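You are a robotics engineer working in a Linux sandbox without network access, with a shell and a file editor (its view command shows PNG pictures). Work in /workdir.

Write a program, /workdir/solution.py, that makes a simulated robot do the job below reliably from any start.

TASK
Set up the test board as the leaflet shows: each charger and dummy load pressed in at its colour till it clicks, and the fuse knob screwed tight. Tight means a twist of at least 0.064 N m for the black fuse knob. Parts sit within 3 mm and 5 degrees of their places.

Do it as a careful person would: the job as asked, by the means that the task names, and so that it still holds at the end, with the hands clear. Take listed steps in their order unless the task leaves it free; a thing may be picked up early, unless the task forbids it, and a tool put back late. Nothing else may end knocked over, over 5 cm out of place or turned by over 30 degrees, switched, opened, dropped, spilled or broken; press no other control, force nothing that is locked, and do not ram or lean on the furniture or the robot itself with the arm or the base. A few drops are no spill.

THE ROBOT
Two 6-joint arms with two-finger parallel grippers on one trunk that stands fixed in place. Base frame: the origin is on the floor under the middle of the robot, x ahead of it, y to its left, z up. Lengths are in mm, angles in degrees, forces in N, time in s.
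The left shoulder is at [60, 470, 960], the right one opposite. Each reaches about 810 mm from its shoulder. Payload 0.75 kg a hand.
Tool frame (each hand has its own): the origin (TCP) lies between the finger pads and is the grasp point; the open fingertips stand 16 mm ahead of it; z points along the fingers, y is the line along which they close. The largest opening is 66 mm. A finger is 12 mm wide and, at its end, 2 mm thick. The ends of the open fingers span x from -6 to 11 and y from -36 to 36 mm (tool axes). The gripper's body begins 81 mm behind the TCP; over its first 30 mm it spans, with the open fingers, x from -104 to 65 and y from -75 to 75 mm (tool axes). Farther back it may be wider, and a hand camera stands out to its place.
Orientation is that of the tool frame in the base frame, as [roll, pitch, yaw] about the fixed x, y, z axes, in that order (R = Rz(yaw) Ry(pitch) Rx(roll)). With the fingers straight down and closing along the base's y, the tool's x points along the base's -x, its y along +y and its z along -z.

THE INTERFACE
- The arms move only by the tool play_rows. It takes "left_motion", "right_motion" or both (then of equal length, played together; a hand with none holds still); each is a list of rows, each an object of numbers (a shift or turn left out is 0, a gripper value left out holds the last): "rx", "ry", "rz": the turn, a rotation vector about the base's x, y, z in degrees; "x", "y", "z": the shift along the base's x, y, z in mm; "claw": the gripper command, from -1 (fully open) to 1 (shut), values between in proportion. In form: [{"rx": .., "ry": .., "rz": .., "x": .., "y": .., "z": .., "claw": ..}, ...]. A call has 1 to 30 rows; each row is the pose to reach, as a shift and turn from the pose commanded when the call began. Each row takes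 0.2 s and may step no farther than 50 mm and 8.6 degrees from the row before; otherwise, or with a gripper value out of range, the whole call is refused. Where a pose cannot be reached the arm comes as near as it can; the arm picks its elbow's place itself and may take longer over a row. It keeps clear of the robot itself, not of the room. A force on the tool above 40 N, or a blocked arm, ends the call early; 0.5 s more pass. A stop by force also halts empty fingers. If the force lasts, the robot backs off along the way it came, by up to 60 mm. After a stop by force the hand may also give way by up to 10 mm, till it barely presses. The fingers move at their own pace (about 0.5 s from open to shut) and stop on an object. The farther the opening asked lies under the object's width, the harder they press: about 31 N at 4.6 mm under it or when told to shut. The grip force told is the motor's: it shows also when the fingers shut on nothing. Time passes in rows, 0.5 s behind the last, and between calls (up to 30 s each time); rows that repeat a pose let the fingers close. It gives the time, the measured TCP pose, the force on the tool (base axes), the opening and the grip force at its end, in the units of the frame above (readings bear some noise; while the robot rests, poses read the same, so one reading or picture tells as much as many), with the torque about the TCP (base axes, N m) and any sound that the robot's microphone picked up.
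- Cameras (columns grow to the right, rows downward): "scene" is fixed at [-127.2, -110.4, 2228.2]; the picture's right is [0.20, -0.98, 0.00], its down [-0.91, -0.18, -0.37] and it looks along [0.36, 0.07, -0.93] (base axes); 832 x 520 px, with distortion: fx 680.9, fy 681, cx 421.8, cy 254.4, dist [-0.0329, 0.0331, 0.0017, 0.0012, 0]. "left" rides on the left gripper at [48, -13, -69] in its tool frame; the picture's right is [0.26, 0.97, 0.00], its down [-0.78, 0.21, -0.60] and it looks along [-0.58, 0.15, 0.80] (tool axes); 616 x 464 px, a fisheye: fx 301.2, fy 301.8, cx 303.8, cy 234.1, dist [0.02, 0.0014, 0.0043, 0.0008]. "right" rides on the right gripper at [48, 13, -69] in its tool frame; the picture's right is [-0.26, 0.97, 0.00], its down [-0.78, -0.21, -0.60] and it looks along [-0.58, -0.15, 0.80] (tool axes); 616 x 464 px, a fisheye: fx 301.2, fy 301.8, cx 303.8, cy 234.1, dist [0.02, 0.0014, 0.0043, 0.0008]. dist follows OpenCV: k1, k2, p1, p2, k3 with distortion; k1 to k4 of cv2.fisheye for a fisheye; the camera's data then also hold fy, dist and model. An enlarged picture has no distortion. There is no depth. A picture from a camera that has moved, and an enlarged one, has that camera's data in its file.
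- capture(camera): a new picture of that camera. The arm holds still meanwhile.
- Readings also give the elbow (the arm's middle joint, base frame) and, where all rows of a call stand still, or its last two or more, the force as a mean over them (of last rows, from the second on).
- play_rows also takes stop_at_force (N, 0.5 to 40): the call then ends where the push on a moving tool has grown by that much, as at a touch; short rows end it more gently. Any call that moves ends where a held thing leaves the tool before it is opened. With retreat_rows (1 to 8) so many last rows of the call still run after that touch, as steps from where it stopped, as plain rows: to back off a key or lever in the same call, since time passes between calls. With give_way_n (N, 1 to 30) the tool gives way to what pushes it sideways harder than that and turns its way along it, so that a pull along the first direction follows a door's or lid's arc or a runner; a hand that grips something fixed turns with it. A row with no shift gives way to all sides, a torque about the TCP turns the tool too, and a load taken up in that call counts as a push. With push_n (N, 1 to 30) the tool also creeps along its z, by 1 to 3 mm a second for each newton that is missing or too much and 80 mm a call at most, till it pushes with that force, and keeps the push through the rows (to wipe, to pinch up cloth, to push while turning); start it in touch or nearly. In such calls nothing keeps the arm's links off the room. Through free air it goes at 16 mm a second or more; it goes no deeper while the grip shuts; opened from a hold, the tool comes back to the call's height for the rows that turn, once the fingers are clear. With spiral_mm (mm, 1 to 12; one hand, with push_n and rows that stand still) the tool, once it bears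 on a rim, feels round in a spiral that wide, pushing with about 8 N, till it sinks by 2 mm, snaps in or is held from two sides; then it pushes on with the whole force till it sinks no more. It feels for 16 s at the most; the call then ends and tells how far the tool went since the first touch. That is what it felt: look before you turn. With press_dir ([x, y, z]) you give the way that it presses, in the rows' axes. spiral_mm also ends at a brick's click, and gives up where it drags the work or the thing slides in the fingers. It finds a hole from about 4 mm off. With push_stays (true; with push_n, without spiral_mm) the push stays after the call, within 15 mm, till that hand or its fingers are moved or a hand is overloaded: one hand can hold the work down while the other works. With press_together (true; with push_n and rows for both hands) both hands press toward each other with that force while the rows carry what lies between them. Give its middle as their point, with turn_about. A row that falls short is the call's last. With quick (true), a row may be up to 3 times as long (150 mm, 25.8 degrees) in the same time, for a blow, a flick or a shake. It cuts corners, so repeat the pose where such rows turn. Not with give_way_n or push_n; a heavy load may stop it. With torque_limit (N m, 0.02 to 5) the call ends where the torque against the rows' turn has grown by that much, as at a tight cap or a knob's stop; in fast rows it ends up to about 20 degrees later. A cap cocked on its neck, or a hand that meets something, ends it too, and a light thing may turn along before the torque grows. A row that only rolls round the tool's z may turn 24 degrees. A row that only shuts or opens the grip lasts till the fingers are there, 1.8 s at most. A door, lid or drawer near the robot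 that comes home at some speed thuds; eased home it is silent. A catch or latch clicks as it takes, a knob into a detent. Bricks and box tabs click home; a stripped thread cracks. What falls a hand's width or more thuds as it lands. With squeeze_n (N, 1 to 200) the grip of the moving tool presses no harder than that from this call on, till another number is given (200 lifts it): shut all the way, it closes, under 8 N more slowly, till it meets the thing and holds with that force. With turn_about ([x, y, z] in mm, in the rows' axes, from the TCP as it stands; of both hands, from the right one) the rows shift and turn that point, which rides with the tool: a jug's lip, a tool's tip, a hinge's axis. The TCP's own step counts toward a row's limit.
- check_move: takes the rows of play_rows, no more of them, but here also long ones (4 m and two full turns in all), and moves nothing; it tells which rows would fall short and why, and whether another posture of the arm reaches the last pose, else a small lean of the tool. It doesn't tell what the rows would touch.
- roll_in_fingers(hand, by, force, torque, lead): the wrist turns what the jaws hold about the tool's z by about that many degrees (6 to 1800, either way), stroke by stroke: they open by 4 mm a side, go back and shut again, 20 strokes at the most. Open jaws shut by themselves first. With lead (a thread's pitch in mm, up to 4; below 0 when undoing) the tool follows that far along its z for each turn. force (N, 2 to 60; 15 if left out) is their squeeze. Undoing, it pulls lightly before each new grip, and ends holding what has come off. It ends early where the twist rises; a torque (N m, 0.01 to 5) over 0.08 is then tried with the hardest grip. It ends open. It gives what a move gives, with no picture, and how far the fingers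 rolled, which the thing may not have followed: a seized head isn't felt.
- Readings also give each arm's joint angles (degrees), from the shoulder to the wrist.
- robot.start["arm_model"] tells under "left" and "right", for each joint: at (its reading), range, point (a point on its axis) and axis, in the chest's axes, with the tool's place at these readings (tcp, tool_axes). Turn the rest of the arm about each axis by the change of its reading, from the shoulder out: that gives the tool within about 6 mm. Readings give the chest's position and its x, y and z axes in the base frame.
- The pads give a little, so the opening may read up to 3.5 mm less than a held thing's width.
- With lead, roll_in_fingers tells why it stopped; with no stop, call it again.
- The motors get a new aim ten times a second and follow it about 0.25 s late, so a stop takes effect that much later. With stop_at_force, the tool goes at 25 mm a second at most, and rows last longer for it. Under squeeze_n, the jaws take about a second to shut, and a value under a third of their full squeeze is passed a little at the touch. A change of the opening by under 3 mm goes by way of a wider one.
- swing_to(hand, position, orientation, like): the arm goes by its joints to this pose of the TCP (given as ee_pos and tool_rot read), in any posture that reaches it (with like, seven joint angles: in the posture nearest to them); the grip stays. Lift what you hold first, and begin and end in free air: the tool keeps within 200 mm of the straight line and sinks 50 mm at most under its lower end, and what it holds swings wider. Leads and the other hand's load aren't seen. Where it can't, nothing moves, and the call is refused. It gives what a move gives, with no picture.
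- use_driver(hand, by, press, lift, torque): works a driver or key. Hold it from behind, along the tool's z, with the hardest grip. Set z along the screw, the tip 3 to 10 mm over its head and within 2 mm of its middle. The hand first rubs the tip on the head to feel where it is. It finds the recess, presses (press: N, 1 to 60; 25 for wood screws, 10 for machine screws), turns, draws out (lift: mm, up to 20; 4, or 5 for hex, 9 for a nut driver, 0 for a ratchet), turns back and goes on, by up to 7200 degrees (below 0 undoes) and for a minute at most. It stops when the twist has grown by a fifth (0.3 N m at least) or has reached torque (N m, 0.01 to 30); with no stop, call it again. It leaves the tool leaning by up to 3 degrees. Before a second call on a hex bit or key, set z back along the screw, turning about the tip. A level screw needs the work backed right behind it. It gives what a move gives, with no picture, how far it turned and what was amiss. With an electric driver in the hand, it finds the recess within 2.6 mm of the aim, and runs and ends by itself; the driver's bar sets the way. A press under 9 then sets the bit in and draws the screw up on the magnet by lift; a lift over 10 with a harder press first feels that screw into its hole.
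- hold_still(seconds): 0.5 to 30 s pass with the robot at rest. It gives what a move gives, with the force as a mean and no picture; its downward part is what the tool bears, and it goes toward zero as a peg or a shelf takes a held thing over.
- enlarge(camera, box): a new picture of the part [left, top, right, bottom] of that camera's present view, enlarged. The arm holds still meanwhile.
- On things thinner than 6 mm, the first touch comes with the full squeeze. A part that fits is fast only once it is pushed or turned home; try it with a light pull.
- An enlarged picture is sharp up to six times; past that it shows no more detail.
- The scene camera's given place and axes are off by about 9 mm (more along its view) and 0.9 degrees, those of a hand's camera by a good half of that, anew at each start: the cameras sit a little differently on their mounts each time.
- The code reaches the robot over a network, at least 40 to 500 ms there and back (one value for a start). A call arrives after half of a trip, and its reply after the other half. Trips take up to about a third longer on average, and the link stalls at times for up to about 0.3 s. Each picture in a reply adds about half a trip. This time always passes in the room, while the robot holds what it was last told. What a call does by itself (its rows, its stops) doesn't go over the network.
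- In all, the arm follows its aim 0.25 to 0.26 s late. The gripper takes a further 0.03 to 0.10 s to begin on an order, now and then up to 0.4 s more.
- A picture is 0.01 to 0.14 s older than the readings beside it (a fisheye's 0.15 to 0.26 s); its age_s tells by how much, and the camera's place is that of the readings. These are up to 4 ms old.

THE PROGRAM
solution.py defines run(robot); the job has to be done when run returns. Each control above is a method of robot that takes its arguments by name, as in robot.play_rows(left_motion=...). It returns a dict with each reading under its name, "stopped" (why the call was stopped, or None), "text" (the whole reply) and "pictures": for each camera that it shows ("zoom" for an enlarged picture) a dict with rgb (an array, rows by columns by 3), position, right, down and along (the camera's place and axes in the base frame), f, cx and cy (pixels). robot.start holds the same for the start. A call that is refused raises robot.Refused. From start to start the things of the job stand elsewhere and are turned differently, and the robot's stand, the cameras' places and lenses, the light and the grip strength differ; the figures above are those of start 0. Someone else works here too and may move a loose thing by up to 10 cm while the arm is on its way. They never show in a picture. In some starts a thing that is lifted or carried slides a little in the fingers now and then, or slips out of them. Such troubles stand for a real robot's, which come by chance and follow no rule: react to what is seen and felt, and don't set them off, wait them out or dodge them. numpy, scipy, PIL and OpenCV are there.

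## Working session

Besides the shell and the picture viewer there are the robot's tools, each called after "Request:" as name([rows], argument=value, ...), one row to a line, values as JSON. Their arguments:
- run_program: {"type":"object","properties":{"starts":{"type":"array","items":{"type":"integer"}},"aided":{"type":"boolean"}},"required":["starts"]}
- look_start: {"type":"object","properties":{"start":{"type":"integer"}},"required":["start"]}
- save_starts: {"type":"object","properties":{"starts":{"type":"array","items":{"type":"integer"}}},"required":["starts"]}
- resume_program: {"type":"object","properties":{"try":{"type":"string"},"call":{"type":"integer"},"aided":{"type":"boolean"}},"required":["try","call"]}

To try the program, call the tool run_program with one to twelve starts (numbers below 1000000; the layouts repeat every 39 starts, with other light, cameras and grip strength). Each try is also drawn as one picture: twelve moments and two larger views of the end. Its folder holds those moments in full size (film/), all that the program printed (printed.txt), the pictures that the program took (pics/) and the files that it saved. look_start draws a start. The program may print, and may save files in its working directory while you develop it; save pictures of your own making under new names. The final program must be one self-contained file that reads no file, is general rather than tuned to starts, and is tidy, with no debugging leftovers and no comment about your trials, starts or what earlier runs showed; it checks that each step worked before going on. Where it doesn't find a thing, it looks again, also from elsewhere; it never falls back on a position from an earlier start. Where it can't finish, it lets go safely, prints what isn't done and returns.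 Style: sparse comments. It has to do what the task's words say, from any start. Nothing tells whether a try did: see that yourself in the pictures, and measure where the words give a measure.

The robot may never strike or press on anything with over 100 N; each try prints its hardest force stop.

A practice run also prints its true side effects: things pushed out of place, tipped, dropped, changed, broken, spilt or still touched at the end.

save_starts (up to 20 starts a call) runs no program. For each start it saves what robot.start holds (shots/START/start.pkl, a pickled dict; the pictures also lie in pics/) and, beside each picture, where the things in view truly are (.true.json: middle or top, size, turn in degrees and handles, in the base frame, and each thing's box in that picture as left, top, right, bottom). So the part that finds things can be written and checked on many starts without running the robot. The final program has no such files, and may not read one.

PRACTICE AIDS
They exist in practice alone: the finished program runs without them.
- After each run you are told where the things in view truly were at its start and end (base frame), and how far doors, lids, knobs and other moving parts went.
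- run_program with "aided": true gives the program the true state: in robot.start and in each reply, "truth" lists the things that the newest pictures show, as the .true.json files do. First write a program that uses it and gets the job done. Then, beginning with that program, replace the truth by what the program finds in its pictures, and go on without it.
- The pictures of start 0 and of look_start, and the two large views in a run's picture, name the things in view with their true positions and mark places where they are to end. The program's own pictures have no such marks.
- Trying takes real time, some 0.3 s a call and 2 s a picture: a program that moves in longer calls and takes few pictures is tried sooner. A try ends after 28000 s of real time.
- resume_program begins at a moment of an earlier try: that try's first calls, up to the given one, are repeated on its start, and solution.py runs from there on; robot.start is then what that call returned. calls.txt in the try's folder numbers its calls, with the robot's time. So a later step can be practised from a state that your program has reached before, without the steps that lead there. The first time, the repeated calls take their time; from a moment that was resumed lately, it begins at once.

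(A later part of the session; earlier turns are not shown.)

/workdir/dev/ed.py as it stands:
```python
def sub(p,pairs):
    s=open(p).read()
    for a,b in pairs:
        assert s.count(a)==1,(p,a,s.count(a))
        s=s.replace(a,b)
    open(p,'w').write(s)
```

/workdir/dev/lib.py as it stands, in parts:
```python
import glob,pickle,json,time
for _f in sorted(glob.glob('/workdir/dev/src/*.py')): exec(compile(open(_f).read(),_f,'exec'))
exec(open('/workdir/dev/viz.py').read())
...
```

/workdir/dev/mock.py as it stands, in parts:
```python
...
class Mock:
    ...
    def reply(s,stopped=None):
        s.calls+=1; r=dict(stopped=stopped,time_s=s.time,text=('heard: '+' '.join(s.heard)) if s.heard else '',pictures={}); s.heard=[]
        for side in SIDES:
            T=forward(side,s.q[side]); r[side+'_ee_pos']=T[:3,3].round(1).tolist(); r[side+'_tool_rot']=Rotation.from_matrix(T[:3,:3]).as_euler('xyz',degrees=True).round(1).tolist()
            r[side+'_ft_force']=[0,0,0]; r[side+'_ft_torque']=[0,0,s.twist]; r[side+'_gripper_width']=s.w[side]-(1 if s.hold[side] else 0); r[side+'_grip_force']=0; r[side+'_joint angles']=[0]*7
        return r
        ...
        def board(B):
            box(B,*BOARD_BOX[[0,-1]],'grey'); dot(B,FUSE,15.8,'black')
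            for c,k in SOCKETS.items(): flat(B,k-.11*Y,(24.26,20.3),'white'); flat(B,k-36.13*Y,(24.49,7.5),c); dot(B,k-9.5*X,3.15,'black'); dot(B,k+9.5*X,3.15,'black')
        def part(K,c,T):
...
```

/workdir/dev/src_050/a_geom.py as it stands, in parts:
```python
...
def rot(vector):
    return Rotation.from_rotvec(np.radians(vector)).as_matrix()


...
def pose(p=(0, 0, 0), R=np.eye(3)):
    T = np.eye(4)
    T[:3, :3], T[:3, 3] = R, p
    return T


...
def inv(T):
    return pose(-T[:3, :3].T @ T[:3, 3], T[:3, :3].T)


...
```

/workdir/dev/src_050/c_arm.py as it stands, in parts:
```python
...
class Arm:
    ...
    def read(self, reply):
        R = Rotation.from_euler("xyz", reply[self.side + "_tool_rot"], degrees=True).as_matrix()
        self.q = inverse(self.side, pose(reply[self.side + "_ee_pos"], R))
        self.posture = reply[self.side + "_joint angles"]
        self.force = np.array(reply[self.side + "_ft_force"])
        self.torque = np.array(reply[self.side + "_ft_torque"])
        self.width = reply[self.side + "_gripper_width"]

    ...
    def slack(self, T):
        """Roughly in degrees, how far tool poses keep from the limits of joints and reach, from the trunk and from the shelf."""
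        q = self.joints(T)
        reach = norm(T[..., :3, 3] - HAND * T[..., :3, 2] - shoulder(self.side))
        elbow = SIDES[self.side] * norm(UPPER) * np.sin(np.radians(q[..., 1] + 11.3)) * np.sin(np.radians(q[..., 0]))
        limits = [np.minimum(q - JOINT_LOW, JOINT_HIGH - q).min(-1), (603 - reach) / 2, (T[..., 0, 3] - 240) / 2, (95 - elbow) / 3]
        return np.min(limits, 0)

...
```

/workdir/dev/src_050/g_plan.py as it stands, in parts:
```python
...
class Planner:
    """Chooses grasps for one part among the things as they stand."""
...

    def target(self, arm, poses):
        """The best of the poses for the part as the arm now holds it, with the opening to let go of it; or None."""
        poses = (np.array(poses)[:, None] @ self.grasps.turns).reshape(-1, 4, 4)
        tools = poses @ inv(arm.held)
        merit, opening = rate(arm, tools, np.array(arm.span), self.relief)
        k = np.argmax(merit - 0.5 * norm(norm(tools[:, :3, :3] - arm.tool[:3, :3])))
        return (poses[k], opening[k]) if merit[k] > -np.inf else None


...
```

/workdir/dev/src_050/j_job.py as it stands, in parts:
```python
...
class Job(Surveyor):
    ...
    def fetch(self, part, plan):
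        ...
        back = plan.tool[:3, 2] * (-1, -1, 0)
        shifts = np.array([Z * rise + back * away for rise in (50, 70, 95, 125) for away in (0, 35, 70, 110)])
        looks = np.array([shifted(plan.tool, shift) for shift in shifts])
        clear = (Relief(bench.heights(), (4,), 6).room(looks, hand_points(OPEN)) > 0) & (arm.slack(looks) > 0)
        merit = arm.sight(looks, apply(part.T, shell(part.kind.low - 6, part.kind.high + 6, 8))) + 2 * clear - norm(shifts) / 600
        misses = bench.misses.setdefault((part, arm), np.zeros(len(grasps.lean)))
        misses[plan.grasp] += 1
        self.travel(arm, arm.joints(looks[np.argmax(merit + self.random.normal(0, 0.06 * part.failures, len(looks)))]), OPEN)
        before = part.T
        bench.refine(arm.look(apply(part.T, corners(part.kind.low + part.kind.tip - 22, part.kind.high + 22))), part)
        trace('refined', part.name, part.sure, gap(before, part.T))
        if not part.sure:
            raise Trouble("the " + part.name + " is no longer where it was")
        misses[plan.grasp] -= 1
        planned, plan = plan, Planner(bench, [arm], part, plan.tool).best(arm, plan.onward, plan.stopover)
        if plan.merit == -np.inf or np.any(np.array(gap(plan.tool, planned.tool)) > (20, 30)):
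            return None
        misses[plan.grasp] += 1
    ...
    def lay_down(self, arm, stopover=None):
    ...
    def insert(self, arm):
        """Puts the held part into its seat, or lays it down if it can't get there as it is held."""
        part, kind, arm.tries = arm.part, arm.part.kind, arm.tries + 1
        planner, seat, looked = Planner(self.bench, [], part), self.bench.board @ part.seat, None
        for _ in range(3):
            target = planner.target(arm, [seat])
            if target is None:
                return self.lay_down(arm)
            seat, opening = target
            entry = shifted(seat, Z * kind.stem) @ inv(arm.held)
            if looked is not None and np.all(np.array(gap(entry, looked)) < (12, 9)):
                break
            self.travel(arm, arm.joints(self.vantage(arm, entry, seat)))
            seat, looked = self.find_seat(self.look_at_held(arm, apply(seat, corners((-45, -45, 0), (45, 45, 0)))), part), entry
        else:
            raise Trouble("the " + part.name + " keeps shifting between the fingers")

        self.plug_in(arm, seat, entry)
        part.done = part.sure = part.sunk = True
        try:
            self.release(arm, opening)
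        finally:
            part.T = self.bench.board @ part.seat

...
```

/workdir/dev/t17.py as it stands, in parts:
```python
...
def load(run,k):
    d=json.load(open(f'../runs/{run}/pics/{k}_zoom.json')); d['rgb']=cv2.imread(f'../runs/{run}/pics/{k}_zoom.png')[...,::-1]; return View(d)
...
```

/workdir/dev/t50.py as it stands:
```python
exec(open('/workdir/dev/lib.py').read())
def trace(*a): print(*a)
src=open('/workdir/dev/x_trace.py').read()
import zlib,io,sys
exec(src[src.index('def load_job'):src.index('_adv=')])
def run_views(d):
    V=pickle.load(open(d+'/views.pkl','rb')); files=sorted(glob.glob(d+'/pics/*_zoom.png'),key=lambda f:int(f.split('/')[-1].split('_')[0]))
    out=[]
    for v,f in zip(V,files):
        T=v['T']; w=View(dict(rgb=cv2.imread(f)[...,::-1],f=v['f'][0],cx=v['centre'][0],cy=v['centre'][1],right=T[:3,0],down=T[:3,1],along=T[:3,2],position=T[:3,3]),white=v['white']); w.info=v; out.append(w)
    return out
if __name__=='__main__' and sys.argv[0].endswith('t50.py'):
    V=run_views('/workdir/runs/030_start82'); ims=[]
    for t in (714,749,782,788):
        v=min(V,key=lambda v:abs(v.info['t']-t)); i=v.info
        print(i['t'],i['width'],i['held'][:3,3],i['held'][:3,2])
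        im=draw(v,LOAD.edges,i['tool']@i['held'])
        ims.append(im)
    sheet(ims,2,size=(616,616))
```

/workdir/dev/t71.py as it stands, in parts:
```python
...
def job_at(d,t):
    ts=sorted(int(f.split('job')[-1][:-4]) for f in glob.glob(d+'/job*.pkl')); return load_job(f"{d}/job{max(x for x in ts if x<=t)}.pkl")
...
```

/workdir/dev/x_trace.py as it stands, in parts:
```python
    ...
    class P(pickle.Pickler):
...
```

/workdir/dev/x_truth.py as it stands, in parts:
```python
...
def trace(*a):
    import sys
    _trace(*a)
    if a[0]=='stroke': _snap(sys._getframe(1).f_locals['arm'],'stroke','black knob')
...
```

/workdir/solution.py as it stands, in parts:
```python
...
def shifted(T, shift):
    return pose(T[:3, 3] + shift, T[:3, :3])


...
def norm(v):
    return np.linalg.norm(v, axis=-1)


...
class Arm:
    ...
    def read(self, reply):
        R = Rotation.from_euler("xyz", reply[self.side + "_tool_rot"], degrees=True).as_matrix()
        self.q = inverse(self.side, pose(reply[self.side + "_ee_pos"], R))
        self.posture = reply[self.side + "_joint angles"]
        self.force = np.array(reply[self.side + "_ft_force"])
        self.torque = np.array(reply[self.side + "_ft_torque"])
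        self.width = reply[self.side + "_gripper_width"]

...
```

Request:
run_program(starts=[319,332,334,335,336,337,339,340])

```text
start 319: the program ran to its end; ended at 748 s after 365 calls; force stops 0; side effects: none; picture: runs/050_start319/film.png
truly, at the start (base frame, mm): test board middle [470.0, 137.0, 772.0], turned -1.0 degrees; red charger middle [508.0, 382.0, 788.0], turned -87.0 degrees; red dummy load middle [409.0, -245.0, 792.0], turned -103.0 degrees; white charger middle [449.0, 513.0, 762.0], turned -117.0 degrees; white dummy load middle [553.0, -207.0, 792.0], turned -103.0 degrees; blue charger middle [605.0, 279.0, 762.0], turned -155.0 degrees; blue dummy load middle [424.0, -178.0, 792.0], turned -103.0 degrees; yellow charger middle [504.0, 450.0, 788.0], turned -87.0 degrees; yellow dummy load middle [473.0, -259.0, 792.0], turned -103.0 degrees; green charger middle [442.0, 379.0, 788.0], turned -87.0 degrees; green dummy load middle [488.0, -193.0, 792.0], turned -103.0 degrees; black fuse knob middle [538.0, -274.0, 775.0], turned -103.0 degrees; charger block middle [506.0, 416.0, 763.0], turned -87.0 degrees; load block middle [481.0, -226.0, 763.0], turned -103.0 degrees; packing tape roll middle [595.0, 590.0, 774.0], turned -89.0 degrees
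truly, at the end (base frame, mm): test board middle [385.0, -29.0, 772.0], turned 44.0 degrees; red charger middle [270.0, -125.0, 808.0], turned 44.0 degrees; red dummy load middle [270.0, -125.0, 855.0], turned -137.0 degrees; white charger middle [314.0, -84.0, 808.0], turned 44.0 degrees; white dummy load middle [314.0, -84.0, 855.0], turned -136.0 degrees; blue charger middle [357.0, -42.0, 808.0], turned 44.0 degrees; blue dummy load middle [357.0, -42.0, 855.0], turned -136.0 degrees; yellow charger middle [400.0, -1.0, 808.0], turned 44.0 degrees; yellow dummy load middle [400.0, -1.0, 855.0], turned 44.0 degrees; green charger middle [443.0, 41.0, 808.0], turned -136.0 degrees; green dummy load middle [443.0, 41.0, 855.0], turned -136.0 degrees; black fuse knob middle [489.0, 85.0, 795.0], turned 37.0 degrees; free end of the full spare tape roll middle [324.0, 789.0, 984.0], turned to 0.0 degrees (shut -10.0, open 178.0); full spare tape roll middle [310.0, 850.0, 984.0], turned -90.0 degrees; twelve volt two amp adapter box lid middle [100.0, 864.0, 1008.0], turned to -0.0 degrees (shut 0.0, open 170.0); twelve volt two amp adapter box middle [100.0, 860.0, 984.0], turned -87.0 degrees
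truly, parts that move: free end of the full spare tape roll turns from -10 (shut) to 178 (open) degrees: 0 at the start, 0 to 0 on the way, 0 at the end; twelve volt two amp adapter box lid turns from 0 (shut) to 170 (open) degrees: -0 at the start, -0 to -0 on the way, -0 at the end; gashed adapter box lid turns from 0 (shut) to 170 (open) degrees: -0 at the start, -0 to -0 on the way, -0 at the end; flat adapter box lid turns from 0 (shut) to 170 (open) degrees: -0 at the start, -0 to -0 on the way, -0 at the end; long box lid turns from 0 (shut) to 170 (open) degrees: -0 at the start, -0 to -0 on the way, -0 at the end; small flat box lid turns from 0 (shut) to 170 (open) degrees: -0 at the start, -0 to -0 on the way, -0 at the end
The board is set up.

start 332: the program ran to its end; ended at 920 s after 452 calls; force stops 0; side effects: none; picture: runs/050_start332/film.png
truly, at the start (base frame, mm): test board middle [512.0, 1.0, 772.0], turned 12.0 degrees; red charger middle [560.0, 266.0, 788.0], turned -90.0 degrees; red dummy load middle [470.0, -390.0, 792.0], turned -83.0 degrees; white charger middle [505.0, 440.0, 762.0], turned -91.0 degrees; white dummy load middle [593.0, -307.0, 792.0], turned -83.0 degrees; blue charger middle [627.0, 186.0, 762.0], turned 62.0 degrees; blue dummy load middle [462.0, -322.0, 792.0], turned -83.0 degrees; yellow charger middle [599.0, 424.0, 762.0], turned 3.0 degrees; yellow dummy load middle [535.0, -382.0, 792.0], turned -83.0 degrees; green charger middle [494.0, 266.0, 788.0], turned -90.0 degrees; green dummy load middle [527.0, -315.0, 792.0], turned -83.0 degrees; black fuse knob middle [702.0, -252.0, 769.0], turned 114.0 degrees; charger block middle [560.0, 300.0, 763.0], turned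 -90.0 degrees; load block middle [531.0, -348.0, 763.0], turned -83.0 degrees
truly, at the end (base frame, mm): test board middle [386.0, -199.0, 772.0], turned 52.0 degrees; red charger middle [286.0, -312.0, 808.0], turned -128.0 degrees; red dummy load middle [286.0, -312.0, 855.0], turned -127.0 degrees; white charger middle [323.0, -264.0, 808.0], turned -128.0 degrees; white dummy load middle [323.0, -264.0, 855.0], turned -128.0 degrees; blue charger middle [360.0, -217.0, 808.0], turned 52.0 degrees; blue dummy load middle [360.0, -217.0, 855.0], turned -127.0 degrees; yellow charger middle [396.0, -170.0, 808.0], turned 52.0 degrees; yellow dummy load middle [396.0, -170.0, 855.0], turned -127.0 degrees; green charger middle [433.0, -122.0, 808.0], turned -128.0 degrees; green dummy load middle [433.0, -122.0, 855.0], turned -127.0 degrees; black fuse knob middle [471.0, -72.0, 795.0], turned 63.0 degrees; free end of the full spare tape roll middle [374.0, 689.0, 984.0], turned to 0.0 degrees (shut -10.0, open 178.0); twelve volt two amp adapter box lid middle [150.0, 764.0, 1008.0], turned to -0.0 degrees (shut 0.0, open 170.0); twelve volt two amp adapter box middle [150.0, 760.0, 984.0], turned -87.0 degrees; full spare tape roll middle [360.0, 750.0, 984.0], turned -90.0 degrees
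truly, parts that move: free end of the full spare tape roll turns from -10 (shut) to 178 (open) degrees: 0 at the start, 0 to 0 on the way, 0 at the end; twelve volt two amp adapter box lid turns from 0 (shut) to 170 (open) degrees: -0 at the start, -0 to -0 on the way, -0 at the end; gashed adapter box lid turns from 0 (shut) to 170 (open) degrees: -0 at the start, -0 to -0 on the way, -0 at the end; flat adapter box lid turns from 0 (shut) to 170 (open) degrees: -0 at the start, -0 to -0 on the way, -0 at the end; long box lid turns from 0 (shut) to 170 (open) degrees: -0 at the start, -0 to -0 on the way, -0 at the end; small flat box lid turns from 0 (shut) to 170 (open) degrees: -0 at the start, -0 to -0 on the way, -0 at the end
Trying again: the blue load did not go home
Trying again: the blue load did not go home
Trying again: the blue load did not go home
Trying again: the yellow load did not go home
The board is set up.

start 334: the program ran to its end; ended at 815 s after 399 calls; force stops 0; side effects: none; picture: runs/050_start334/film.png
truly, at the start (base frame, mm): test board middle [449.0, 91.0, 772.0], turned -175.0 degrees; red charger middle [499.0, 273.0, 788.0], turned -95.0 degrees; red dummy load middle [434.0, -300.0, 792.0], turned -80.0 degrees; white charger middle [440.0, 347.0, 788.0], turned -95.0 degrees; white dummy load middle [552.0, -210.0, 792.0], turned -80.0 degrees; blue charger middle [660.0, 222.0, 762.0], turned -76.0 degrees; blue dummy load middle [422.0, -233.0, 792.0], turned -80.0 degrees; yellow charger middle [505.0, 341.0, 788.0], turned -95.0 degrees; yellow dummy load middle [499.0, -288.0, 792.0], turned -80.0 degrees; green charger middle [434.0, 279.0, 788.0], turned -95.0 degrees; green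 dummy load middle [487.0, -221.0, 792.0], turned -80.0 degrees; black fuse knob middle [629.0, -253.0, 768.0], turned -14.0 degrees; charger block middle [502.0, 307.0, 763.0], turned -95.0 degrees; packing tape roll middle [620.0, 507.0, 774.0], turned -108.0 degrees; load block middle [493.0, -255.0, 763.0], turned -80.0 degrees
truly, at the end (base frame, mm): test board middle [389.0, -21.0, 772.0], turned -151.0 degrees; red charger middle [526.0, 42.0, 808.0], turned -151.0 degrees; red dummy load middle [526.0, 43.0, 855.0], turned -152.0 degrees; white charger middle [473.0, 14.0, 807.0], turned -151.0 degrees; white dummy load middle [473.0, 14.0, 855.0], turned -150.0 degrees; blue charger middle [420.0, -15.0, 808.0], turned -151.0 degrees; blue dummy load middle [421.0, -15.0, 855.0], turned 28.0 degrees; yellow charger middle [367.0, -44.0, 808.0], turned -151.0 degrees; yellow dummy load middle [367.0, -44.0, 855.0], turned -152.0 degrees; green charger middle [315.0, -72.0, 808.0], turned -151.0 degrees; green dummy load middle [315.0, -72.0, 855.0], turned -151.0 degrees; black fuse knob middle [259.0, -103.0, 795.0], turned -65.0 degrees
truly, parts that move: gashed adapter box lid turns from 0 (shut) to 170 (open) degrees: -0 at the start, -0 to -0 on the way, -0 at the end; free end of the full spare tape roll turns from -10 (shut) to 178 (open) degrees: 0 at the start, 0 to 0 on the way, 0 at the end; twelve volt two amp adapter box lid turns from 0 (shut) to 170 (open) degrees: -0 at the start, -0 to -0 on the way, -0 at the end; flat adapter box lid turns from 0 (shut) to 170 (open) degrees: -0 at the start, -0 to -0 on the way, -0 at the end; long box lid turns from 0 (shut) to 170 (open) degrees: -0 at the start, -0 to -0 on the way, -0 at the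 end; small flat box lid turns from 0 (shut) to 170 (open) degrees: -0 at the start, -0 to -0 on the way, -0 at the end
Trying again: the blue charger did not find its hole
Trying again: the white load did not go home
The board is set up.

start 335: the program ran to its end; ended at 847 s after 391 calls; force stops 0; side effects: none; picture: runs/050_start335/film.png
truly, at the start (base frame, mm): test board middle [521.0, 21.0, 772.0], turned 28.0 degrees; red charger middle [560.0, 266.0, 788.0], turned -90.0 degrees; red dummy load middle [523.0, -352.0, 792.0], turned -59.0 degrees; white charger middle [392.0, 288.0, 762.0], turned 104.0 degrees; white dummy load middle [601.0, -226.0, 792.0], turned -59.0 degrees; blue charger middle [618.0, 184.0, 762.0], turned -167.0 degrees; blue dummy load middle [488.0, -294.0, 792.0], turned -59.0 degrees; yellow charger middle [515.0, 469.0, 762.0], turned 70.0 degrees; yellow dummy load middle [579.0, -318.0, 792.0], turned -59.0 degrees; green charger middle [474.0, 198.0, 762.0], turned 79.0 degrees; green dummy load middle [544.0, -260.0, 792.0], turned -59.0 degrees; black fuse knob middle [636.0, -284.0, 775.0], turned -59.0 degrees; charger block middle [560.0, 300.0, 763.0], turned -90.0 degrees
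truly, at the end (base frame, mm): test board middle [384.0, -191.0, 772.0], turned 49.0 degrees; red charger middle [278.0, -298.0, 808.0], turned -131.0 degrees; red dummy load middle [277.0, -299.0, 855.0], turned -131.0 degrees; white charger middle [317.0, -253.0, 808.0], turned -131.0 degrees; white dummy load middle [317.0, -253.0, 855.0], turned -130.0 degrees; blue charger middle [357.0, -207.0, 808.0], turned 49.0 degrees; blue dummy load middle [358.0, -206.0, 855.0], turned -131.0 degrees; yellow charger middle [396.0, -162.0, 807.0], turned -131.0 degrees; yellow dummy load middle [396.0, -162.0, 855.0], turned -131.0 degrees; green charger middle [435.0, -117.0, 808.0], turned 49.0 degrees; green dummy load middle [435.0, -117.0, 855.0], turned -131.0 degrees; black fuse knob middle [477.0, -69.0, 795.0], turned -166.0 degrees; free end of the full spare tape roll middle [374.0, 689.0, 984.0], turned to 0.0 degrees (shut -10.0, open 178.0); twelve volt two amp adapter box lid middle [150.0, 764.0, 1008.0], turned to -0.0 degrees (shut 0.0, open 170.0); full spare tape roll middle [360.0, 750.0, 984.0], turned -90.0 degrees
truly, parts that move: free end of the full spare tape roll turns from -10 (shut) to 178 (open) degrees: 0 at the start, 0 to 0 on the way, 0 at the end; twelve volt two amp adapter box lid turns from 0 (shut) to 170 (open) degrees: -0 at the start, -0 to -0 on the way, -0 at the end; gashed adapter box lid turns from 0 (shut) to 170 (open) degrees: -0 at the start, -0 to -0 on the way, -0 at the end; flat adapter box lid turns from 0 (shut) to 170 (open) degrees: -0 at the start, -0 to -0 on the way, -0 at the end; long box lid turns from 0 (shut) to 170 (open) degrees: -0 at the start, -0 to -0 on the way, -0 at the end; small flat box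 lid turns from 0 (shut) to 170 (open) degrees: -0 at the start, -0 to -0 on the way, -0 at the end
The board is set up.

start 336: the program ran to its end; ended at 896 s after 465 calls; force stops 0; side effects: none; picture: runs/050_start336/film.png
truly, at the start (base frame, mm): test board middle [445.0, -26.0, 772.0], turned -143.0 degrees; red charger middle [547.0, 196.0, 762.0], turned 97.0 degrees; red dummy load middle [455.0, -381.0, 792.0], turned -59.0 degrees; white charger middle [429.0, 365.0, 788.0], turned -91.0 degrees; white dummy load middle [534.0, -255.0, 792.0], turned -59.0 degrees; blue charger middle [674.0, 292.0, 762.0], turned -170.0 degrees; blue dummy load middle [421.0, -323.0, 792.0], turned -59.0 degrees; yellow charger middle [495.0, 364.0, 788.0], turned -91.0 degrees; yellow dummy load middle [512.0, -347.0, 792.0], turned -59.0 degrees; green charger middle [454.0, 194.0, 762.0], turned 117.0 degrees; green dummy load middle [477.0, -289.0, 792.0], turned -59.0 degrees; black fuse knob middle [569.0, -314.0, 775.0], turned -59.0 degrees; charger block middle [495.0, 330.0, 763.0], turned -91.0 degrees; load block middle [495.0, -318.0, 763.0], turned -59.0 degrees
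truly, at the end (base frame, mm): test board middle [459.0, -51.0, 772.0], turned -153.0 degrees; red charger middle [597.0, 9.0, 808.0], turned 27.0 degrees; red dummy load middle [596.0, 9.0, 855.0], turned 29.0 degrees; white charger middle [544.0, -19.0, 807.0], turned -153.0 degrees; white dummy load middle [544.0, -19.0, 855.0], turned -152.0 degrees; blue charger middle [490.0, -46.0, 807.0], turned 27.0 degrees; blue dummy load middle [490.0, -46.0, 855.0], turned 28.0 degrees; yellow charger middle [437.0, -74.0, 808.0], turned -153.0 degrees; yellow dummy load middle [437.0, -74.0, 855.0], turned 28.0 degrees; green charger middle [384.0, -102.0, 807.0], turned -153.0 degrees; green dummy load middle [384.0, -102.0, 855.0], turned 27.0 degrees; black fuse knob middle [328.0, -131.0, 795.0], turned -28.0 degrees; free end of the full spare tape roll middle [324.0, 690.0, 984.0], turned to 0.0 degrees (shut -10.0, open 178.0); full spare tape roll middle [310.0, 750.0, 984.0], turned -90.0 degrees; charger block middle [495.0, 330.0, 763.0], turned -91.0 degrees; load block middle [494.0, -318.0, 763.0], turned -59.0 degrees
truly, parts that move: free end of the full spare tape roll turns from -10 (shut) to 178 (open) degrees: 0 at the start, 0 to 0 on the way, 0 at the end; gashed adapter box lid turns from 0 (shut) to 170 (open) degrees: -0 at the start, -0 to -0 on the way, -0 at the end; flat adapter box lid turns from 0 (shut) to 170 (open) degrees: -0 at the start, -0 to -0 on the way, -0 at the end; long box lid turns from 0 (shut) to 170 (open) degrees: -0 at the start, -0 to -0 on the way, -0 at the end; small flat box lid turns from 0 (shut) to 170 (open) degrees: -0 at the start, -0 to -0 on the way, -0 at the end; twelve volt two amp adapter box lid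 turns from 0 (shut) to 170 (open) degrees: -0 at the start, -0 to -0 on the way, -0 at the end
Trying again: the red charger has slipped
The board is set up.

start 337: the program ran to its end; ended at 745 s after 346 calls; force stops 0; side effects: none; picture: runs/050_start337/film.png
truly, at the start (base frame, mm): test board middle [459.0, -42.0, 772.0], turned -149.0 degrees; red charger middle [465.0, 193.0, 762.0], turned -55.0 degrees; red dummy load middle [404.0, -346.0, 792.0], turned -118.0 degrees; white charger middle [434.0, 369.0, 788.0], turned -99.0 degrees; white dummy load middle [553.0, -347.0, 792.0], turned -118.0 degrees; blue charger middle [550.0, 186.0, 762.0], turned 14.0 degrees; blue dummy load middle [436.0, -286.0, 792.0], turned -118.0 degrees; yellow charger middle [499.0, 358.0, 788.0], turned -99.0 degrees; yellow dummy load middle [463.0, -377.0, 792.0], turned -118.0 degrees; green charger middle [423.0, 301.0, 788.0], turned -99.0 degrees; green dummy load middle [494.0, -317.0, 792.0], turned -118.0 degrees; black fuse knob middle [628.0, -358.0, 769.0], turned 21.0 degrees; load block middle [479.0, -347.0, 763.0], turned -118.0 degrees; charger block middle [494.0, 324.0, 763.0], turned -99.0 degrees
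truly, at the end (base frame, mm): test board middle [459.0, -42.0, 772.0], turned -149.0 degrees; red charger middle [593.0, 28.0, 808.0], turned 31.0 degrees; red dummy load middle [593.0, 28.0, 855.0], turned -148.0 degrees; white charger middle [541.0, -3.0, 808.0], turned 31.0 degrees; white dummy load middle [541.0, -3.0, 855.0], turned -149.0 degrees; blue charger middle [490.0, -35.0, 807.0], turned 31.0 degrees; blue dummy load middle [490.0, -35.0, 855.0], turned -148.0 degrees; yellow charger middle [438.0, -66.0, 808.0], turned -149.0 degrees; yellow dummy load middle [438.0, -66.0, 855.0], turned -149.0 degrees; green charger middle [387.0, -97.0, 807.0], turned -149.0 degrees; green dummy load middle [387.0, -97.0, 855.0], turned -149.0 degrees; black fuse knob middle [333.0, -129.0, 795.0], turned 95.0 degrees; free end of the full spare tape roll middle [324.0, 690.0, 984.0], turned to 0.0 degrees (shut -10.0, open 178.0); full spare tape roll middle [310.0, 750.0, 984.0], turned -90.0 degrees; load block middle [478.0, -347.0, 763.0], turned -118.0 degrees; free end of the part-used amber tape roll middle [325.0, 898.0, 984.0], turned to 0.0 degrees (shut -10.0, open 178.0)
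truly, parts that move: free end of the full spare tape roll turns from -10 (shut) to 178 (open) degrees: 0 at the start, 0 to 0 on the way, 0 at the end; free end of the part-used amber tape roll turns from -10 (shut) to 178 (open) degrees: 0 at the start, 0 to 0 on the way, 0 at the end; gashed adapter box lid turns from 0 (shut) to 170 (open) degrees: -0 at the start, -0 to -0 on the way, -0 at the end; flat adapter box lid turns from 0 (shut) to 170 (open) degrees: -0 at the start, -0 to -0 on the way, -0 at the end; long box lid turns from 0 (shut) to 170 (open) degrees: -0 at the start, -0 to -0 on the way, -0 at the end; small flat box lid turns from 0 (shut) to 170 (open) degrees: -0 at the start, -0 to -0 on the way, -0 at the end
The board is set up.

start 339: the program ran to its end; ended at 1009 s after 470 calls; force stops 0; side effects: none; picture: runs/050_start339/film.png
truly, at the start (base frame, mm): test board middle [494.0, 92.0, 772.0], turned 147.0 degrees; red charger middle [509.0, 301.0, 788.0], turned -89.0 degrees; red dummy load middle [426.0, -330.0, 792.0], turned -74.0 degrees; white charger middle [365.0, 430.0, 762.0], turned -91.0 degrees; white dummy load middle [535.0, -229.0, 792.0], turned -74.0 degrees; blue charger middle [694.0, 294.0, 768.0], turned -174.0 degrees; blue dummy load middle [408.0, -265.0, 792.0], turned -74.0 degrees; yellow charger middle [473.0, 485.0, 762.0], turned 178.0 degrees; yellow dummy load middle [490.0, -312.0, 792.0], turned -74.0 degrees; green charger middle [443.0, 300.0, 788.0], turned -89.0 degrees; green dummy load middle [471.0, -247.0, 792.0], turned -74.0 degrees; black fuse knob middle [553.0, -294.0, 775.0], turned -74.0 degrees; charger block middle [508.0, 335.0, 763.0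], turned -89.0 degrees; load block middle [480.0, -280.0, 763.0], turned -74.0 degrees; packing tape roll middle [585.0, 536.0, 774.0], turned -102.0 degrees; free end of the full spare tape roll middle [324.0, 739.0, 984.0], turned to 0.0 degrees (shut -10.0, open 178.0)
truly, at the end (base frame, mm): test board middle [444.0, 80.0, 772.0], turned 156.0 degrees; red charger middle [576.0, 10.0, 808.0], turned 156.0 degrees; red dummy load middle [576.0, 10.0, 855.0], turned 156.0 degrees; white charger middle [522.0, 34.0, 807.0], turned 156.0 degrees; white dummy load middle [522.0, 34.0, 855.0], turned -24.0 degrees; blue charger middle [467.0, 59.0, 808.0], turned 156.0 degrees; blue dummy load middle [467.0, 59.0, 855.0], turned 157.0 degrees; yellow charger middle [412.0, 83.0, 808.0], turned -24.0 degrees; yellow dummy load middle [412.0, 83.0, 855.0], turned -24.0 degrees; green charger middle [357.0, 107.0, 807.0], turned -24.0 degrees; green dummy load middle [357.0, 107.0, 855.0], turned -24.0 degrees; black fuse knob middle [299.0, 132.0, 795.0], turned -142.0 degrees; free end of the full spare tape roll middle [324.0, 739.0, 984.0], turned to 0.0 degrees (shut -10.0, open 178.0); full spare tape roll middle [310.0, 800.0, 984.0], turned -90.0 degrees
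truly, parts that move: free end of the full spare tape roll turns from -10 (shut) to 178 (open) degrees: 0 at the start, 0 to 0 on the way, 0 at the end; small flat box lid turns from 0 (shut) to 170 (open) degrees: -0 at the start, -0 to -0 on the way, -0 at the end; gashed adapter box lid turns from 0 (shut) to 170 (open) degrees: -0 at the start, -0 to -0 on the way, -0 at the end; flat adapter box lid turns from 0 (shut) to 170 (open) degrees: -0 at the start, -0 to -0 on the way, -0 at the end; long box lid turns from 0 (shut) to 170 (open) degrees: -0 at the start, -0 to -0 on the way, -0 at the end
Trying again: the yellow charger is no longer where it was
Trying again: the yellow load did not find its hole
Trying again: the yellow load did not find its hole
The board is set up.

start 340: the program ran to its end; ended at 861 s after 469 calls; force stops 0; side effects: none; picture: runs/050_start340/film.png
truly, at the start (base frame, mm): test board middle [569.0, 16.0, 772.0], turned -144.0 degrees; red charger middle [558.0, 263.0, 788.0], turned -91.0 degrees; red dummy load middle [486.0, -295.0, 792.0], turned -84.0 degrees; white charger middle [486.0, 454.0, 762.0], turned 101.0 degrees; white dummy load middle [611.0, -215.0, 792.0], turned -84.0 degrees; blue charger middle [624.0, 261.0, 788.0], turned -91.0 degrees; blue dummy load middle [480.0, -228.0, 792.0], turned -84.0 degrees; yellow charger middle [527.0, 398.0, 762.0], turned 104.0 degrees; yellow dummy load middle [552.0, -289.0, 792.0], turned -84.0 degrees; green charger middle [492.0, 264.0, 788.0], turned -91.0 degrees; green dummy load middle [545.0, -221.0, 792.0], turned -84.0 degrees; black fuse knob middle [618.0, -283.0, 775.0], turned -84.0 degrees; load block middle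 [549.0, -255.0, 763.0], turned -84.0 degrees; charger block middle [559.0, 297.0, 763.0], turned -91.0 degrees
truly, at the end (base frame, mm): test board middle [411.0, 162.0, 772.0], turned 158.0 degrees; red charger middle [546.0, 96.0, 808.0], turned -22.0 degrees; red dummy load middle [546.0, 96.0, 855.0], turned -22.0 degrees; white charger middle [491.0, 119.0, 808.0], turned -22.0 degrees; white dummy load middle [491.0, 119.0, 855.0], turned -22.0 degrees; blue charger middle [435.0, 141.0, 808.0], turned -22.0 degrees; blue dummy load middle [435.0, 141.0, 855.0], turned -23.0 degrees; yellow charger middle [379.0, 164.0, 808.0], turned 158.0 degrees; yellow dummy load middle [379.0, 164.0, 855.0], turned -22.0 degrees; green charger middle [323.0, 186.0, 808.0], turned 158.0 degrees; green dummy load middle [323.0, 186.0, 855.0], turned -23.0 degrees; black fuse knob middle [265.0, 210.0, 795.0], turned -121.0 degrees; free end of the full spare tape roll middle [374.0, 690.0, 984.0], turned to 0.0 degrees (shut -10.0, open 178.0); twelve volt two amp adapter box lid middle [150.0, 764.0, 1008.0], turned to -0.0 degrees (shut 0.0, open 170.0); twelve volt two amp adapter box middle [150.0, 760.0, 984.0], turned -87.0 degrees; full spare tape roll middle [360.0, 750.0, 984.0], turned -90.0 degrees
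truly, parts that move: free end of the full spare tape roll turns from -10 (shut) to 178 (open) degrees: 0 at the start, 0 to 0 on the way, 0 at the end; twelve volt two amp adapter box lid turns from 0 (shut) to 170 (open) degrees: -0 at the start, -0 to -0 on the way, -0 at the end; flat adapter box lid turns from 0 (shut) to 170 (open) degrees: -0 at the start, -0 to -0 on the way, -0 at the end; gashed adapter box lid turns from 0 (shut) to 170 (open) degrees: -0 at the start, -0 to -0 on the way, -0 at the end; long box lid turns from 0 (shut) to 170 (open) degrees: -0 at the start, -0 to -0 on the way, -0 at the end; small flat box lid turns from 0 (shut) to 170 (open) degrees: -0 at the start, -0 to -0 on the way, -0 at the end
Trying again: the green charger did not find its hole
Trying again: the red load did not go home
Trying again: the black knob keeps shifting between the fingers
The board is set up.
```

```bash
cd /workdir; grep -n -B14 -A16 "keeps shifting" runs/050_start340/trace.txt | cut -c1-170; echo; grep -h "held black\|^[0-9]* knob" runs/050_*/trace.txt | cut -c1-150; echo; grep -h "held black" runs/049_*/trace.txt | cut -c1-150; grep -n -B8 -A14 "has slipped" runs/050_start336/trace.txt | cut -c1-170
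```

```text
186-655 plan 41 7.91 False
187-664 held black knob 0.74 95 [ 0.17 0.51 -1.64] [-0.16 -2.37 0.13]
188-664 seat 1.00 89 [-2.11 -2.15 -1.92] [-0.31 -0.15 0.24]
189-672 held black knob 0.60 79 [-0.36 -0.16 3.5 ] [-0.06 3.15 0.04]
190-680 --- advance wall 1262 cpu 43
191-686 refined black knob True (1.71 2.14)
192-694 gripped black knob right 0.66 24.30 (26 26) [ -10.27 48.71 75.56 49.21 70.05 -119.47]
193-694 plan 41 7.92 False
194-704 held black knob 0.68 89 [0.74 0.24 0.33] [-0.19 1.24 0.17]
195-704 seat 1.00 86 [-2. -3.09 -2.41] [-0.41 -0.2 0.2 ]
196-706 held black knob 0.63 82 [ 0.7 0.26 -0.31] [ 0.01 -0.07 -0.01]
197-706 seat 1.00 77 [-2.14 -3.57 -2.45] [-0.43 -0.17 0.17]
198-709 held black knob 0.65 85 [ 0.01 -0.42 0.02] [-0.06 0.18 0.05]
199-709 seat 1.00 87 [-1.85 -3.3 -2.51] [-0.42 -0.21 0.23]
200:709 TROUBLE the black knob keeps shifting between the fingers
201-715 --- advance wall 1337 cpu 45
202-717 held black knob 0.63 83 [-0.33 -0.02 -0.09] [ 0.06 -0.16 -0.05]
203-717 seat 1.00 85 [-1.93 -3.12 -2.42] [-0.42 -0.19 0.23]
204-723 held black knob 0.61 80 [-2.79 -0.38 2.27] [ 0.01 -1.73 -0. ]
205-731 --- advance wall 1371 cpu 45
206-738 refined black knob True (1.20 0.92)
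207-746 gripped black knob right 0.33 24.70 (26 26) [ 33.78 35.88 117.58 -20.8 72.6 -15.95]
208-746 plan 41 7.51 False
209-754 held black knob 0.66 86 [0.95 0.02 0.51] [ 0.01 1.49 -0.01]
210-754 seat 1.00 83 [-2.12 -2.64 -1.94] [-0.22 -0.23 0.26]
211-758 hover 1.10 [0.61 1.27 5.17] [72.35 55.21 51.64 -2.1 31.48 11.05]
212-760 in [ 1.72 -2.93 -6.21]
213-760 down 8 [ 1.63 -2.96 -9.32]
214-769 hover 1.44 [ 0.36 0.79 -9.66] [72.42 56.83 51.11 -2.47 31. 11.67]
215-770 in [ 0.58 0.54 -13.67]
216-771 down 15.00 [ 0.26 0.21 -15.62]

591 held black knob 0.76 102 [-1.42 0.22 2.66] [ 0.35 -1.47 -0.37]
626 held black knob 0.66 90 [-0.1 -0.12 0.94] [-0.2 0.99 0.23]
648 knob 0.84 0.97 120 [ 0.48 0.35 -0.71] [-0.01 0.04 4.2 ] left
770 held black knob 0.68 82 [-1.06 0.18 0.76] [ 0.11 -1.92 -0.07]
795 knob 0.78 1.00 90 [ 0.21 -0.33 -1.14] [-0.19 -0.1 3.36] right
692 held black knob 0.76 74 [-0.34 0.49 7.52] [-0.13 0.93 0.03]
722 knob 0.81 0.98 87 [-2.43 5.53 1.7 ] [0.2 0.04 2.81] right
676 held black knob 0.77 83 [-1.2 -0.32 2.46] [ 0.07 -1.03 -0.03]
698 knob 0.89 1.00 86 [-0.68 -0.16 -0.54] [-0.26 -0.67 1.41] right
762 held black knob 0.76 74 [-0.73 -0.19 1.24] [-0.03 3.01 0. ]
788 knob 0.80 1.00 103 [-1.35 -0.97 0. ] [0.28 0.12 2.67] right
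596 held black knob 0.81 80 [-0.34 0.58 -0.15] [ 0.24 -0.05 -0.05]
602 held black knob 0.72 71 [ 0.19 -0.09 0.29] [-0.39 -0.11 0.08]
640 held black knob 0.70 69 [-0.64 -0.08 0.02] [-0.63 0.04 0.13]
660 knob 0.78 0.99 107 [ 0.31 -0.67 -0.48] [ 0.94 -0.18 1.37] right
891 held black knob 0.75 80 [0.53 0.11 1.42] [-0.41 -0.04 0.18]
919 knob 0.86 1.00 101 [ 0.04 -0.19 0.16] [ 0.28 -0.18 2.66] left
664 held black knob 0.74 95 [ 0.17 0.51 -1.64] [-0.16 -2.37 0.13]
672 held black knob 0.60 79 [-0.36 -0.16 3.5 ] [-0.06 3.15 0.04]
704 held black knob 0.68 89 [0.74 0.24 0.33] [-0.19 1.24 0.17]
706 held black knob 0.63 82 [ 0.7 0.26 -0.31] [ 0.01 -0.07 -0.01]
709 held black knob 0.65 85 [ 0.01 -0.42 0.02] [-0.06 0.18 0.05]
717 held black knob 0.63 83 [-0.33 -0.02 -0.09] [ 0.06 -0.16 -0.05]
723 held black knob 0.61 80 [-2.79 -0.38 2.27] [ 0.01 -1.73 -0. ]
754 held black knob 0.66 86 [0.95 0.02 0.51] [ 0.01 1.49 -0.01]
788 knob 0.80 1.00 103 [-0.11 -0.42 -0.55] [ 0.18 -0.11 2.88] left

727 held black knob 0.72 78 [-0.06 -0.42 1.4 ] [ 0.41 1.12 -0.2 ]
748 held black knob 0.68 73 [1.65 0.07 1.83] [0.01 1.2 0. ]
862 held black knob 0.78 73 [3.57 0.35 1.95] [-0.21 0.45 -0.18]
903 held black knob 0.64 90 [-0.06 0.5 -0.16] [ 0.04 -0.01 -0.06]
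921 held black knob 0.66 93 [-0.15 -0.03 0.13] [-0.03 0.03 0.04]
804 held black knob 0.65 95 [ 0.19 -0.16 0.99] [0.94 0.42 0.81]
840 held black knob 0.64 88 [ 2.85 0.89 -0.8 ] [ 0.02 1.42 -0.02]
860 held black knob 0.62 86 [-0.04 0.5 -0.02] [-0.25 0.98 0.38]
678 held black knob 0.65 100 [-1.45 0.2 0.97] [ 0.59 -0.28 0.84]
712 held black knob 0.70 97 [ 2.87 0.22 -2.35] [-0.01 1.29 0.01]
843 held black knob 0.64 88 [ 0.31 -0.82 -1.3 ] [ 0.04 0.99 -0.04]
866 held black knob 0.62 86 [-0.01 0.35 -0.21] [-0.01 0.22 0.01]
890 held black knob 0.67 92 [-0.07 -0.19 -0. ] [-0.08 0.04 0.08]
914 held black knob 0.62 85 [-0.06 0.32 -0.06] [ 0. 0.08 -0. ]
718 held black knob 0.69 75 [-0.06 -0.33 -0.47] [-0.31 1.79 0.15]
654 held black knob 0.66 63 [-0.56 0.28 0.7 ] [-0.3 0.4 0.07]
785 held black knob 0.21 30 [-1.73 -1.31 4. ] [-0.13 1.04 0.19]
820 held black knob 0.66 91 [1.7 0.12 0.15] [-0.55 0.68 0.62]
63-373 in [ 0.74 -0.19 -2.42]
64-374 down 8 [-0.18 1.76 -4.51]
65-376 down 19.00 [-0.38 7. -6.26]
66-379 STOP stopped in row 11 (left hand): the held thing left the tool; the commanded pose is now the measured one
67-379 SOUND ['heard: snap']
68-379 SHORT []
69-379 pressed 21 True
70-379 home True [ 0.48 -6.83 -45.35]
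71:379 TROUBLE the red charger has slipped
72-385 --- advance wall 648 cpu 34
73-390 shows red charger 0.95 158 [-1.35 0.32 0.19]
74-390 --- advance wall 657 cpu 34
75-390 cost now 11.75
76-394 refined yellow charger True (0.95 0.30)
77-401 gripped yellow charger left 0.90 35.20 (36 36) [-45.11 47.17 74.4 -5.82 40.12 18.47]
78-401 plan 110 22.00 True
79-407 held yellow charger 0.93 149 [ 1.54 1.74 -0.63] [0.04 0.05 0.53]
80-415 --- advance wall 702 cpu 35
81-421 refined yellow charger True (41.44 179.54)
82-421 --- advance wall 715 cpu 36
83-428 refined yellow charger True (1.75 1.29)
84-435 gripped yellow charger left 0.36 35.50 (36 36) [-63.48 49.23 85.49 55.32 68.74 49.75]
85-435 plan 41 7.47 False
```

```bash
cd /workdir; grep -n -B9 -A9 "blue load did not" runs/050_start332/trace.txt | cut -c1-170; for d in runs/050_*; do echo $d $(grep " stroke " $d/trace.txt | awk '{printf "%s:%s ",$3,$5}'); done
```

```text
121-578 gripped blue load right 0.69 20.90 (22 22) [19.56 29.52 98.32 1.05 53.57 16.23]
122-578 plan 0 11.19 False
123-584 held blue load 0.89 117 [ 0.23 -0.23 0.13] [0.36 0.06 0.26]
124-584 seat 0.92 99 [ 0.63 -0.24 -0.18] [0.11 0.82 0.15]
125-589 hover 0.89 [-1.49 0.3 3.88] [ 38.48 15.89 104.06 1.79 61.48 78.59]
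126-590 in [-1.64 0.17 -1.53]
127-592 down 6.50 [-2.25 0.39 -1.81]
128-596 pressed 21 False
129-596 home False [-2.61 1.1 -2.38]
130:596 TROUBLE the blue load did not go home
131-602 --- advance wall 982 cpu 36
132-603 held blue load 0.88 116 [-0.12 0.07 0.17] [-0.01 0.14 0.18]
133-603 seat 0.86 101 [ 0.55 -0.56 -0.5 ] [0.56 0.51 0.14]
134-606 hover 0.79 [-2.29 0.21 6.24] [ 38.26 15.38 104.35 2.25 61.17 78.15]
135-607 in [-0.89 0.02 -1.39]
136-609 down 6.50 [-2.17 0.51 -2.16]
137-612 pressed 21 False
138-612 home False [-2.05 0.98 -2.45]
139:612 TROUBLE the blue load did not go home
140-619 --- advance wall 1016 cpu 36
141-620 held blue load 0.89 118 [ 0.13 0.21 -0.37] [-0.14 -0.06 0.14]
142-620 seat 0.94 102 [ 0.64 -0.59 -0.68] [0.49 0.31 0.17]
143-622 hover 0.95 [-1.74 2.34 6.62] [ 38.08 15.28 104.54 1.93 60.94 77.72]
144-624 in [ 0.71 1.75 -1.33]
145-625 down 6.50 [-0.31 2.24 -1.6 ]
146-629 pressed 21 False
147-629 home False [-1.1 2.82 -1.89]
148:629 TROUBLE the blue load did not go home
149-635 --- advance wall 1055 cpu 36
150-636 held blue load 0.90 119 [ 0.34 -0.11 -0.08] [ 0.03 0.13 -0.01]
151-636 seat 0.87 103 [ 0.35 -0.55 -0.39] [0.58 0.44 0.14]
152-645 hover 0.49 [-1.43 -1.42 5.55] [ 38.58 15.56 104.29 1.92 61.49 78.43]
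153-646 in [-0.32 -1.16 -2.07]
154-648 down 6.50 [ 0.02 -0.63 -6.65]
155-650 SOUND ['heard: snap']
156-650 pressed 17 True
157-650 home True [ 0.24 -0.01 -7.84]
runs/050_start319 84:0.10 168:0.09 252:0.14 336:0.11 420:0.08 504:0.13 588:0.13 672:0.13 702:0.11 732:0.31 762:0.29 792:0.28 822:0.28
runs/050_start332 30:0.14 60:0.07 90:0.11 120:0.13 150:0.14 180:0.12 210:0.11 240:0.13 270:0.14 300:0.16 330:0.13 360:0.14 390:0.11 420:0.16 450:0.11 480:0.14 510:0.13 540:0.15 570:0.14 600:0.15 630:0.13 660:0.11 690:0.15 720:0.34 750:0.42 780:0.43 810:0.41 840:0.39
runs/050_start334 84:0.14 168:0.09 252:0.17 336:0.15 420:0.05 504:0.13 588:0.11 672:0.15 702:0.20 732:0.17 762:0.20 792:0.31 822:0.20 852:0.31
runs/050_start335 30:0.13 60:0.13 90:0.13 120:0.10 150:0.12 180:0.12 210:0.10 240:0.11 270:0.11 300:0.13 330:0.11 360:0.14 390:0.14 420:0.06 450:0.15 480:0.09 510:0.11 540:0.14 570:0.05 600:0.17 630:0.11 660:0.14 690:0.16 720:0.28 750:0.41 780:0.35 810:0.41 840:0.39
runs/050_start336 84:0.16 168:0.15 252:0.08 336:0.16 420:0.15 504:0.17 588:0.14 672:0.14 702:0.12 732:0.13 762:0.16 792:0.30 822:0.28 852:0.31
runs/050_start337 84:0.08 168:0.07 252:0.14 336:0.07 420:0.13 504:0.08 588:0.07 672:0.12 702:0.15 732:0.35 762:0.28 792:0.29 822:0.34
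runs/050_start339 84:0.16 168:0.09 252:0.15 336:0.07 420:0.14 504:0.17 588:0.16 672:0.12 702:0.13 732:0.28 762:0.30 792:0.32 822:0.31
runs/050_start340 84:0.07 168:0.06 252:0.10 336:0.13 420:0.15 504:0.04 588:0.14 672:0.11 702:0.20 732:0.30 762:0.27 792:0.30 822:0.35
```

```bash
cd /workdir/dev; cat > t118.py <<'EOF'
exec(open('/workdir/dev/t71.py').read().split("if sys.argv[0]")[0])
import re
# every lay-down that followed a look at the seat
for d in sorted(glob.glob('/workdir/runs/04[89]*')+glob.glob('/workdir/runs/050*')):
    L=open(d+'/trace.txt').read().splitlines(); I=pickle.load(open(d+'/views.pkl','rb'))
    for i,l in enumerate(L[:-2]):
        if ' seat ' in l and 'TROUBLE' not in l and ' held ' in L[i+1] and ' seat ' not in L[i+2]:
            t=int(l.split()[0]); t2=int(L[i+1].split()[0]); job=job_at(d,t2+15); b=job.bench
            w=[v for v in I if v['t']==t2][0]; arm=job.arms[w['side']=='right']; part=[p for p in b.parts if p.name==w['part']][0]
            arm.held,arm.part,part.held=w['held'],part,True; arm.span=round(w['width']+1)
            n=[float(x) for x in re.findall(r'-?\d+\.?\d*',l.split('[',1)[1])]
            S=b.board@part.seat; seen=pose(S[:3,3]+n[:3],rot(np.array(n[3:]))@S[:3,:3]); P=Planner(b,[],part)
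            print(d[-3:],t,part.name,n[:3],'seen',P.target(arm,[seen]) is not None,'nominal',P.target(arm,[S]) is not None,'slack',arm.slack(seen@P.grasps.turns@inv(arm.held)).max().round(1))
EOF
python3 t118.py
```

```text
281 581 blue charger [0.11, -0.6, 0.55] seen False nominal True slack 0.8
336 197 yellow charger [-0.52, -0.95, 0.05] seen False nominal False slack 2.5
337 596 black knob [-0.05, -0.04, -0.14] seen False nominal False slack 39.8
339 511 blue charger [-0.1, 0.9, 0.26] seen False nominal False slack 9.9
339 559 blue charger [-0.26, 0.67, -0.04] seen False nominal False slack 9.3
340 664 black knob [-2.11, -2.15, -1.92] seen False nominal True slack 8.9
340 717 black knob [-1.93, -3.12, -2.42] seen False nominal True slack 11.9
```

```bash
cd /workdir/dev; sed -i "s/'nominal',P.target(arm,\[S\]) is not None/'level',P.target(arm,[shifted(seen,-Z*n[2])]) is not None/" t118.py; python3 t118.py; PYTHONPATH=. python3 - <<'EOF'
from ed import sub
sub('src/j_job.py',[("""            target = planner.target(arm, [seat])
            if target is None:
                return self.lay_down(arm)
            seat, opening = target
""","""            error = Z * (seat - self.bench.board @ part.seat)[2, 3]
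            target = planner.target(arm, [shifted(seat, -error)], 0.5 if looked is None else 6)
            if target is None:
                return self.lay_down(arm)
            seat, opening = shifted(target[0], error), target[1]
""")])
sub('src/g_plan.py',[("def target(self, arm, poses):","def target(self, arm, poses, turn_cost=0.5):"),("merit - 0.5 * norm(norm(tools[:, :3, :3]","merit - turn_cost * norm(norm(tools[:, :3, :3]")])
EOF
cat > final.py <<'EOF'
import glob,re
s=''.join(open(f).read() for f in sorted(glob.glob('/workdir/dev/src/*.py')))
s=re.sub(r'(?m)^ *trace\(.*\n','',s)
for a in ('        before = part.T\n','        self.force = np.array(reply[self.side + "_ft_force"])\n'):
    assert s.count(a)==1; s=s.replace(a,'')
s=re.sub(r'\n+(# -{20})',r'\n\n\n\1',s)
open('/workdir/solution.py','w').write(s)
EOF
python3 final.py; cd ..; python3 -m py_compile solution.py; python3 -m pyflakes solution.py 2>&1 | head; wc solution.py; grep -n "trace\|open(\|pickle\|print(" solution.py; awk 'length>140{print FILENAME": "FNR": "length}' solution.py; python3 - <<'EOF'
import ast,re,collections
s=open('/workdir/solution.py').read(); t=ast.parse(s); words=collections.Counter(re.findall(r'\w+',s))
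names=set()
for n in ast.walk(t):
    if isinstance(n,(ast.FunctionDef,ast.ClassDef)): names.add(n.name)
    if isinstance(n,ast.Name) and isinstance(n.ctx,ast.Store): names.add(n.id)
    if isinstance(n,ast.Attribute) and isinstance(n.ctx,ast.Store): names.add(n.attr)
    if isinstance(n,ast.alias): names.add((n.asname or n.name))
print('used once:',[n for n in names if words[n]==1])
for f in ast.walk(t):
    if isinstance(f,ast.FunctionDef):
        st={n.id for n in ast.walk(f) if isinstance(n,ast.Name) and isinstance(n.ctx,ast.Store)}|{a.arg for a in f.args.args}
        ld={n.id for n in ast.walk(f) if isinstance(n,ast.Name) and isinstance(n.ctx,ast.Load)}
        u=st-ld-{'_','self'}
        if u: print(f.name,u)
sa={n.attr for n in ast.walk(t) if isinstance(n,ast.Attribute) and isinstance(n.ctx,ast.Store)}-{n.attr for n in ast.walk(t) if isinstance(n,ast.Attribute) and isinstance(n.ctx,ast.Load)}
print('attrs never read',sa)
EOF
```

```text
281 581 blue charger [0.11, -0.6, 0.55] seen False level False slack 0.8
336 197 yellow charger [-0.52, -0.95, 0.05] seen False level False slack 2.5
337 596 black knob [-0.05, -0.04, -0.14] seen False level False slack 39.8
339 511 blue charger [-0.1, 0.9, 0.26] seen False level False slack 9.9
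339 559 blue charger [-0.26, 0.67, -0.04] seen False level False slack 9.3
340 664 black knob [-2.11, -2.15, -1.92] seen False level True slack 8.9
340 717 black knob [-1.93, -3.12, -2.42] seen False level True slack 11.9
python3.13: No module named pyflakes
  2158  14327 113265 solution.py
988:def footprint(points):
1188:            covered = footprint(solid)
1397:            heights[footprint(body)] = body[:, 2].max()
1746:                print("Towing failed:", trouble)
2022:        print("The", part.name, "has left its seat.")
2130:                print("Trying again:", trouble)
2150:        print("Not done: " + ", ".join(undone) if undone else "The board is set up.")
solution.py: 806: 142
solution.py: 866: 146
solution.py: 1147: 141
solution.py: 1428: 149
solution.py: 2086: 167
used once: []
attrs never read set()
```

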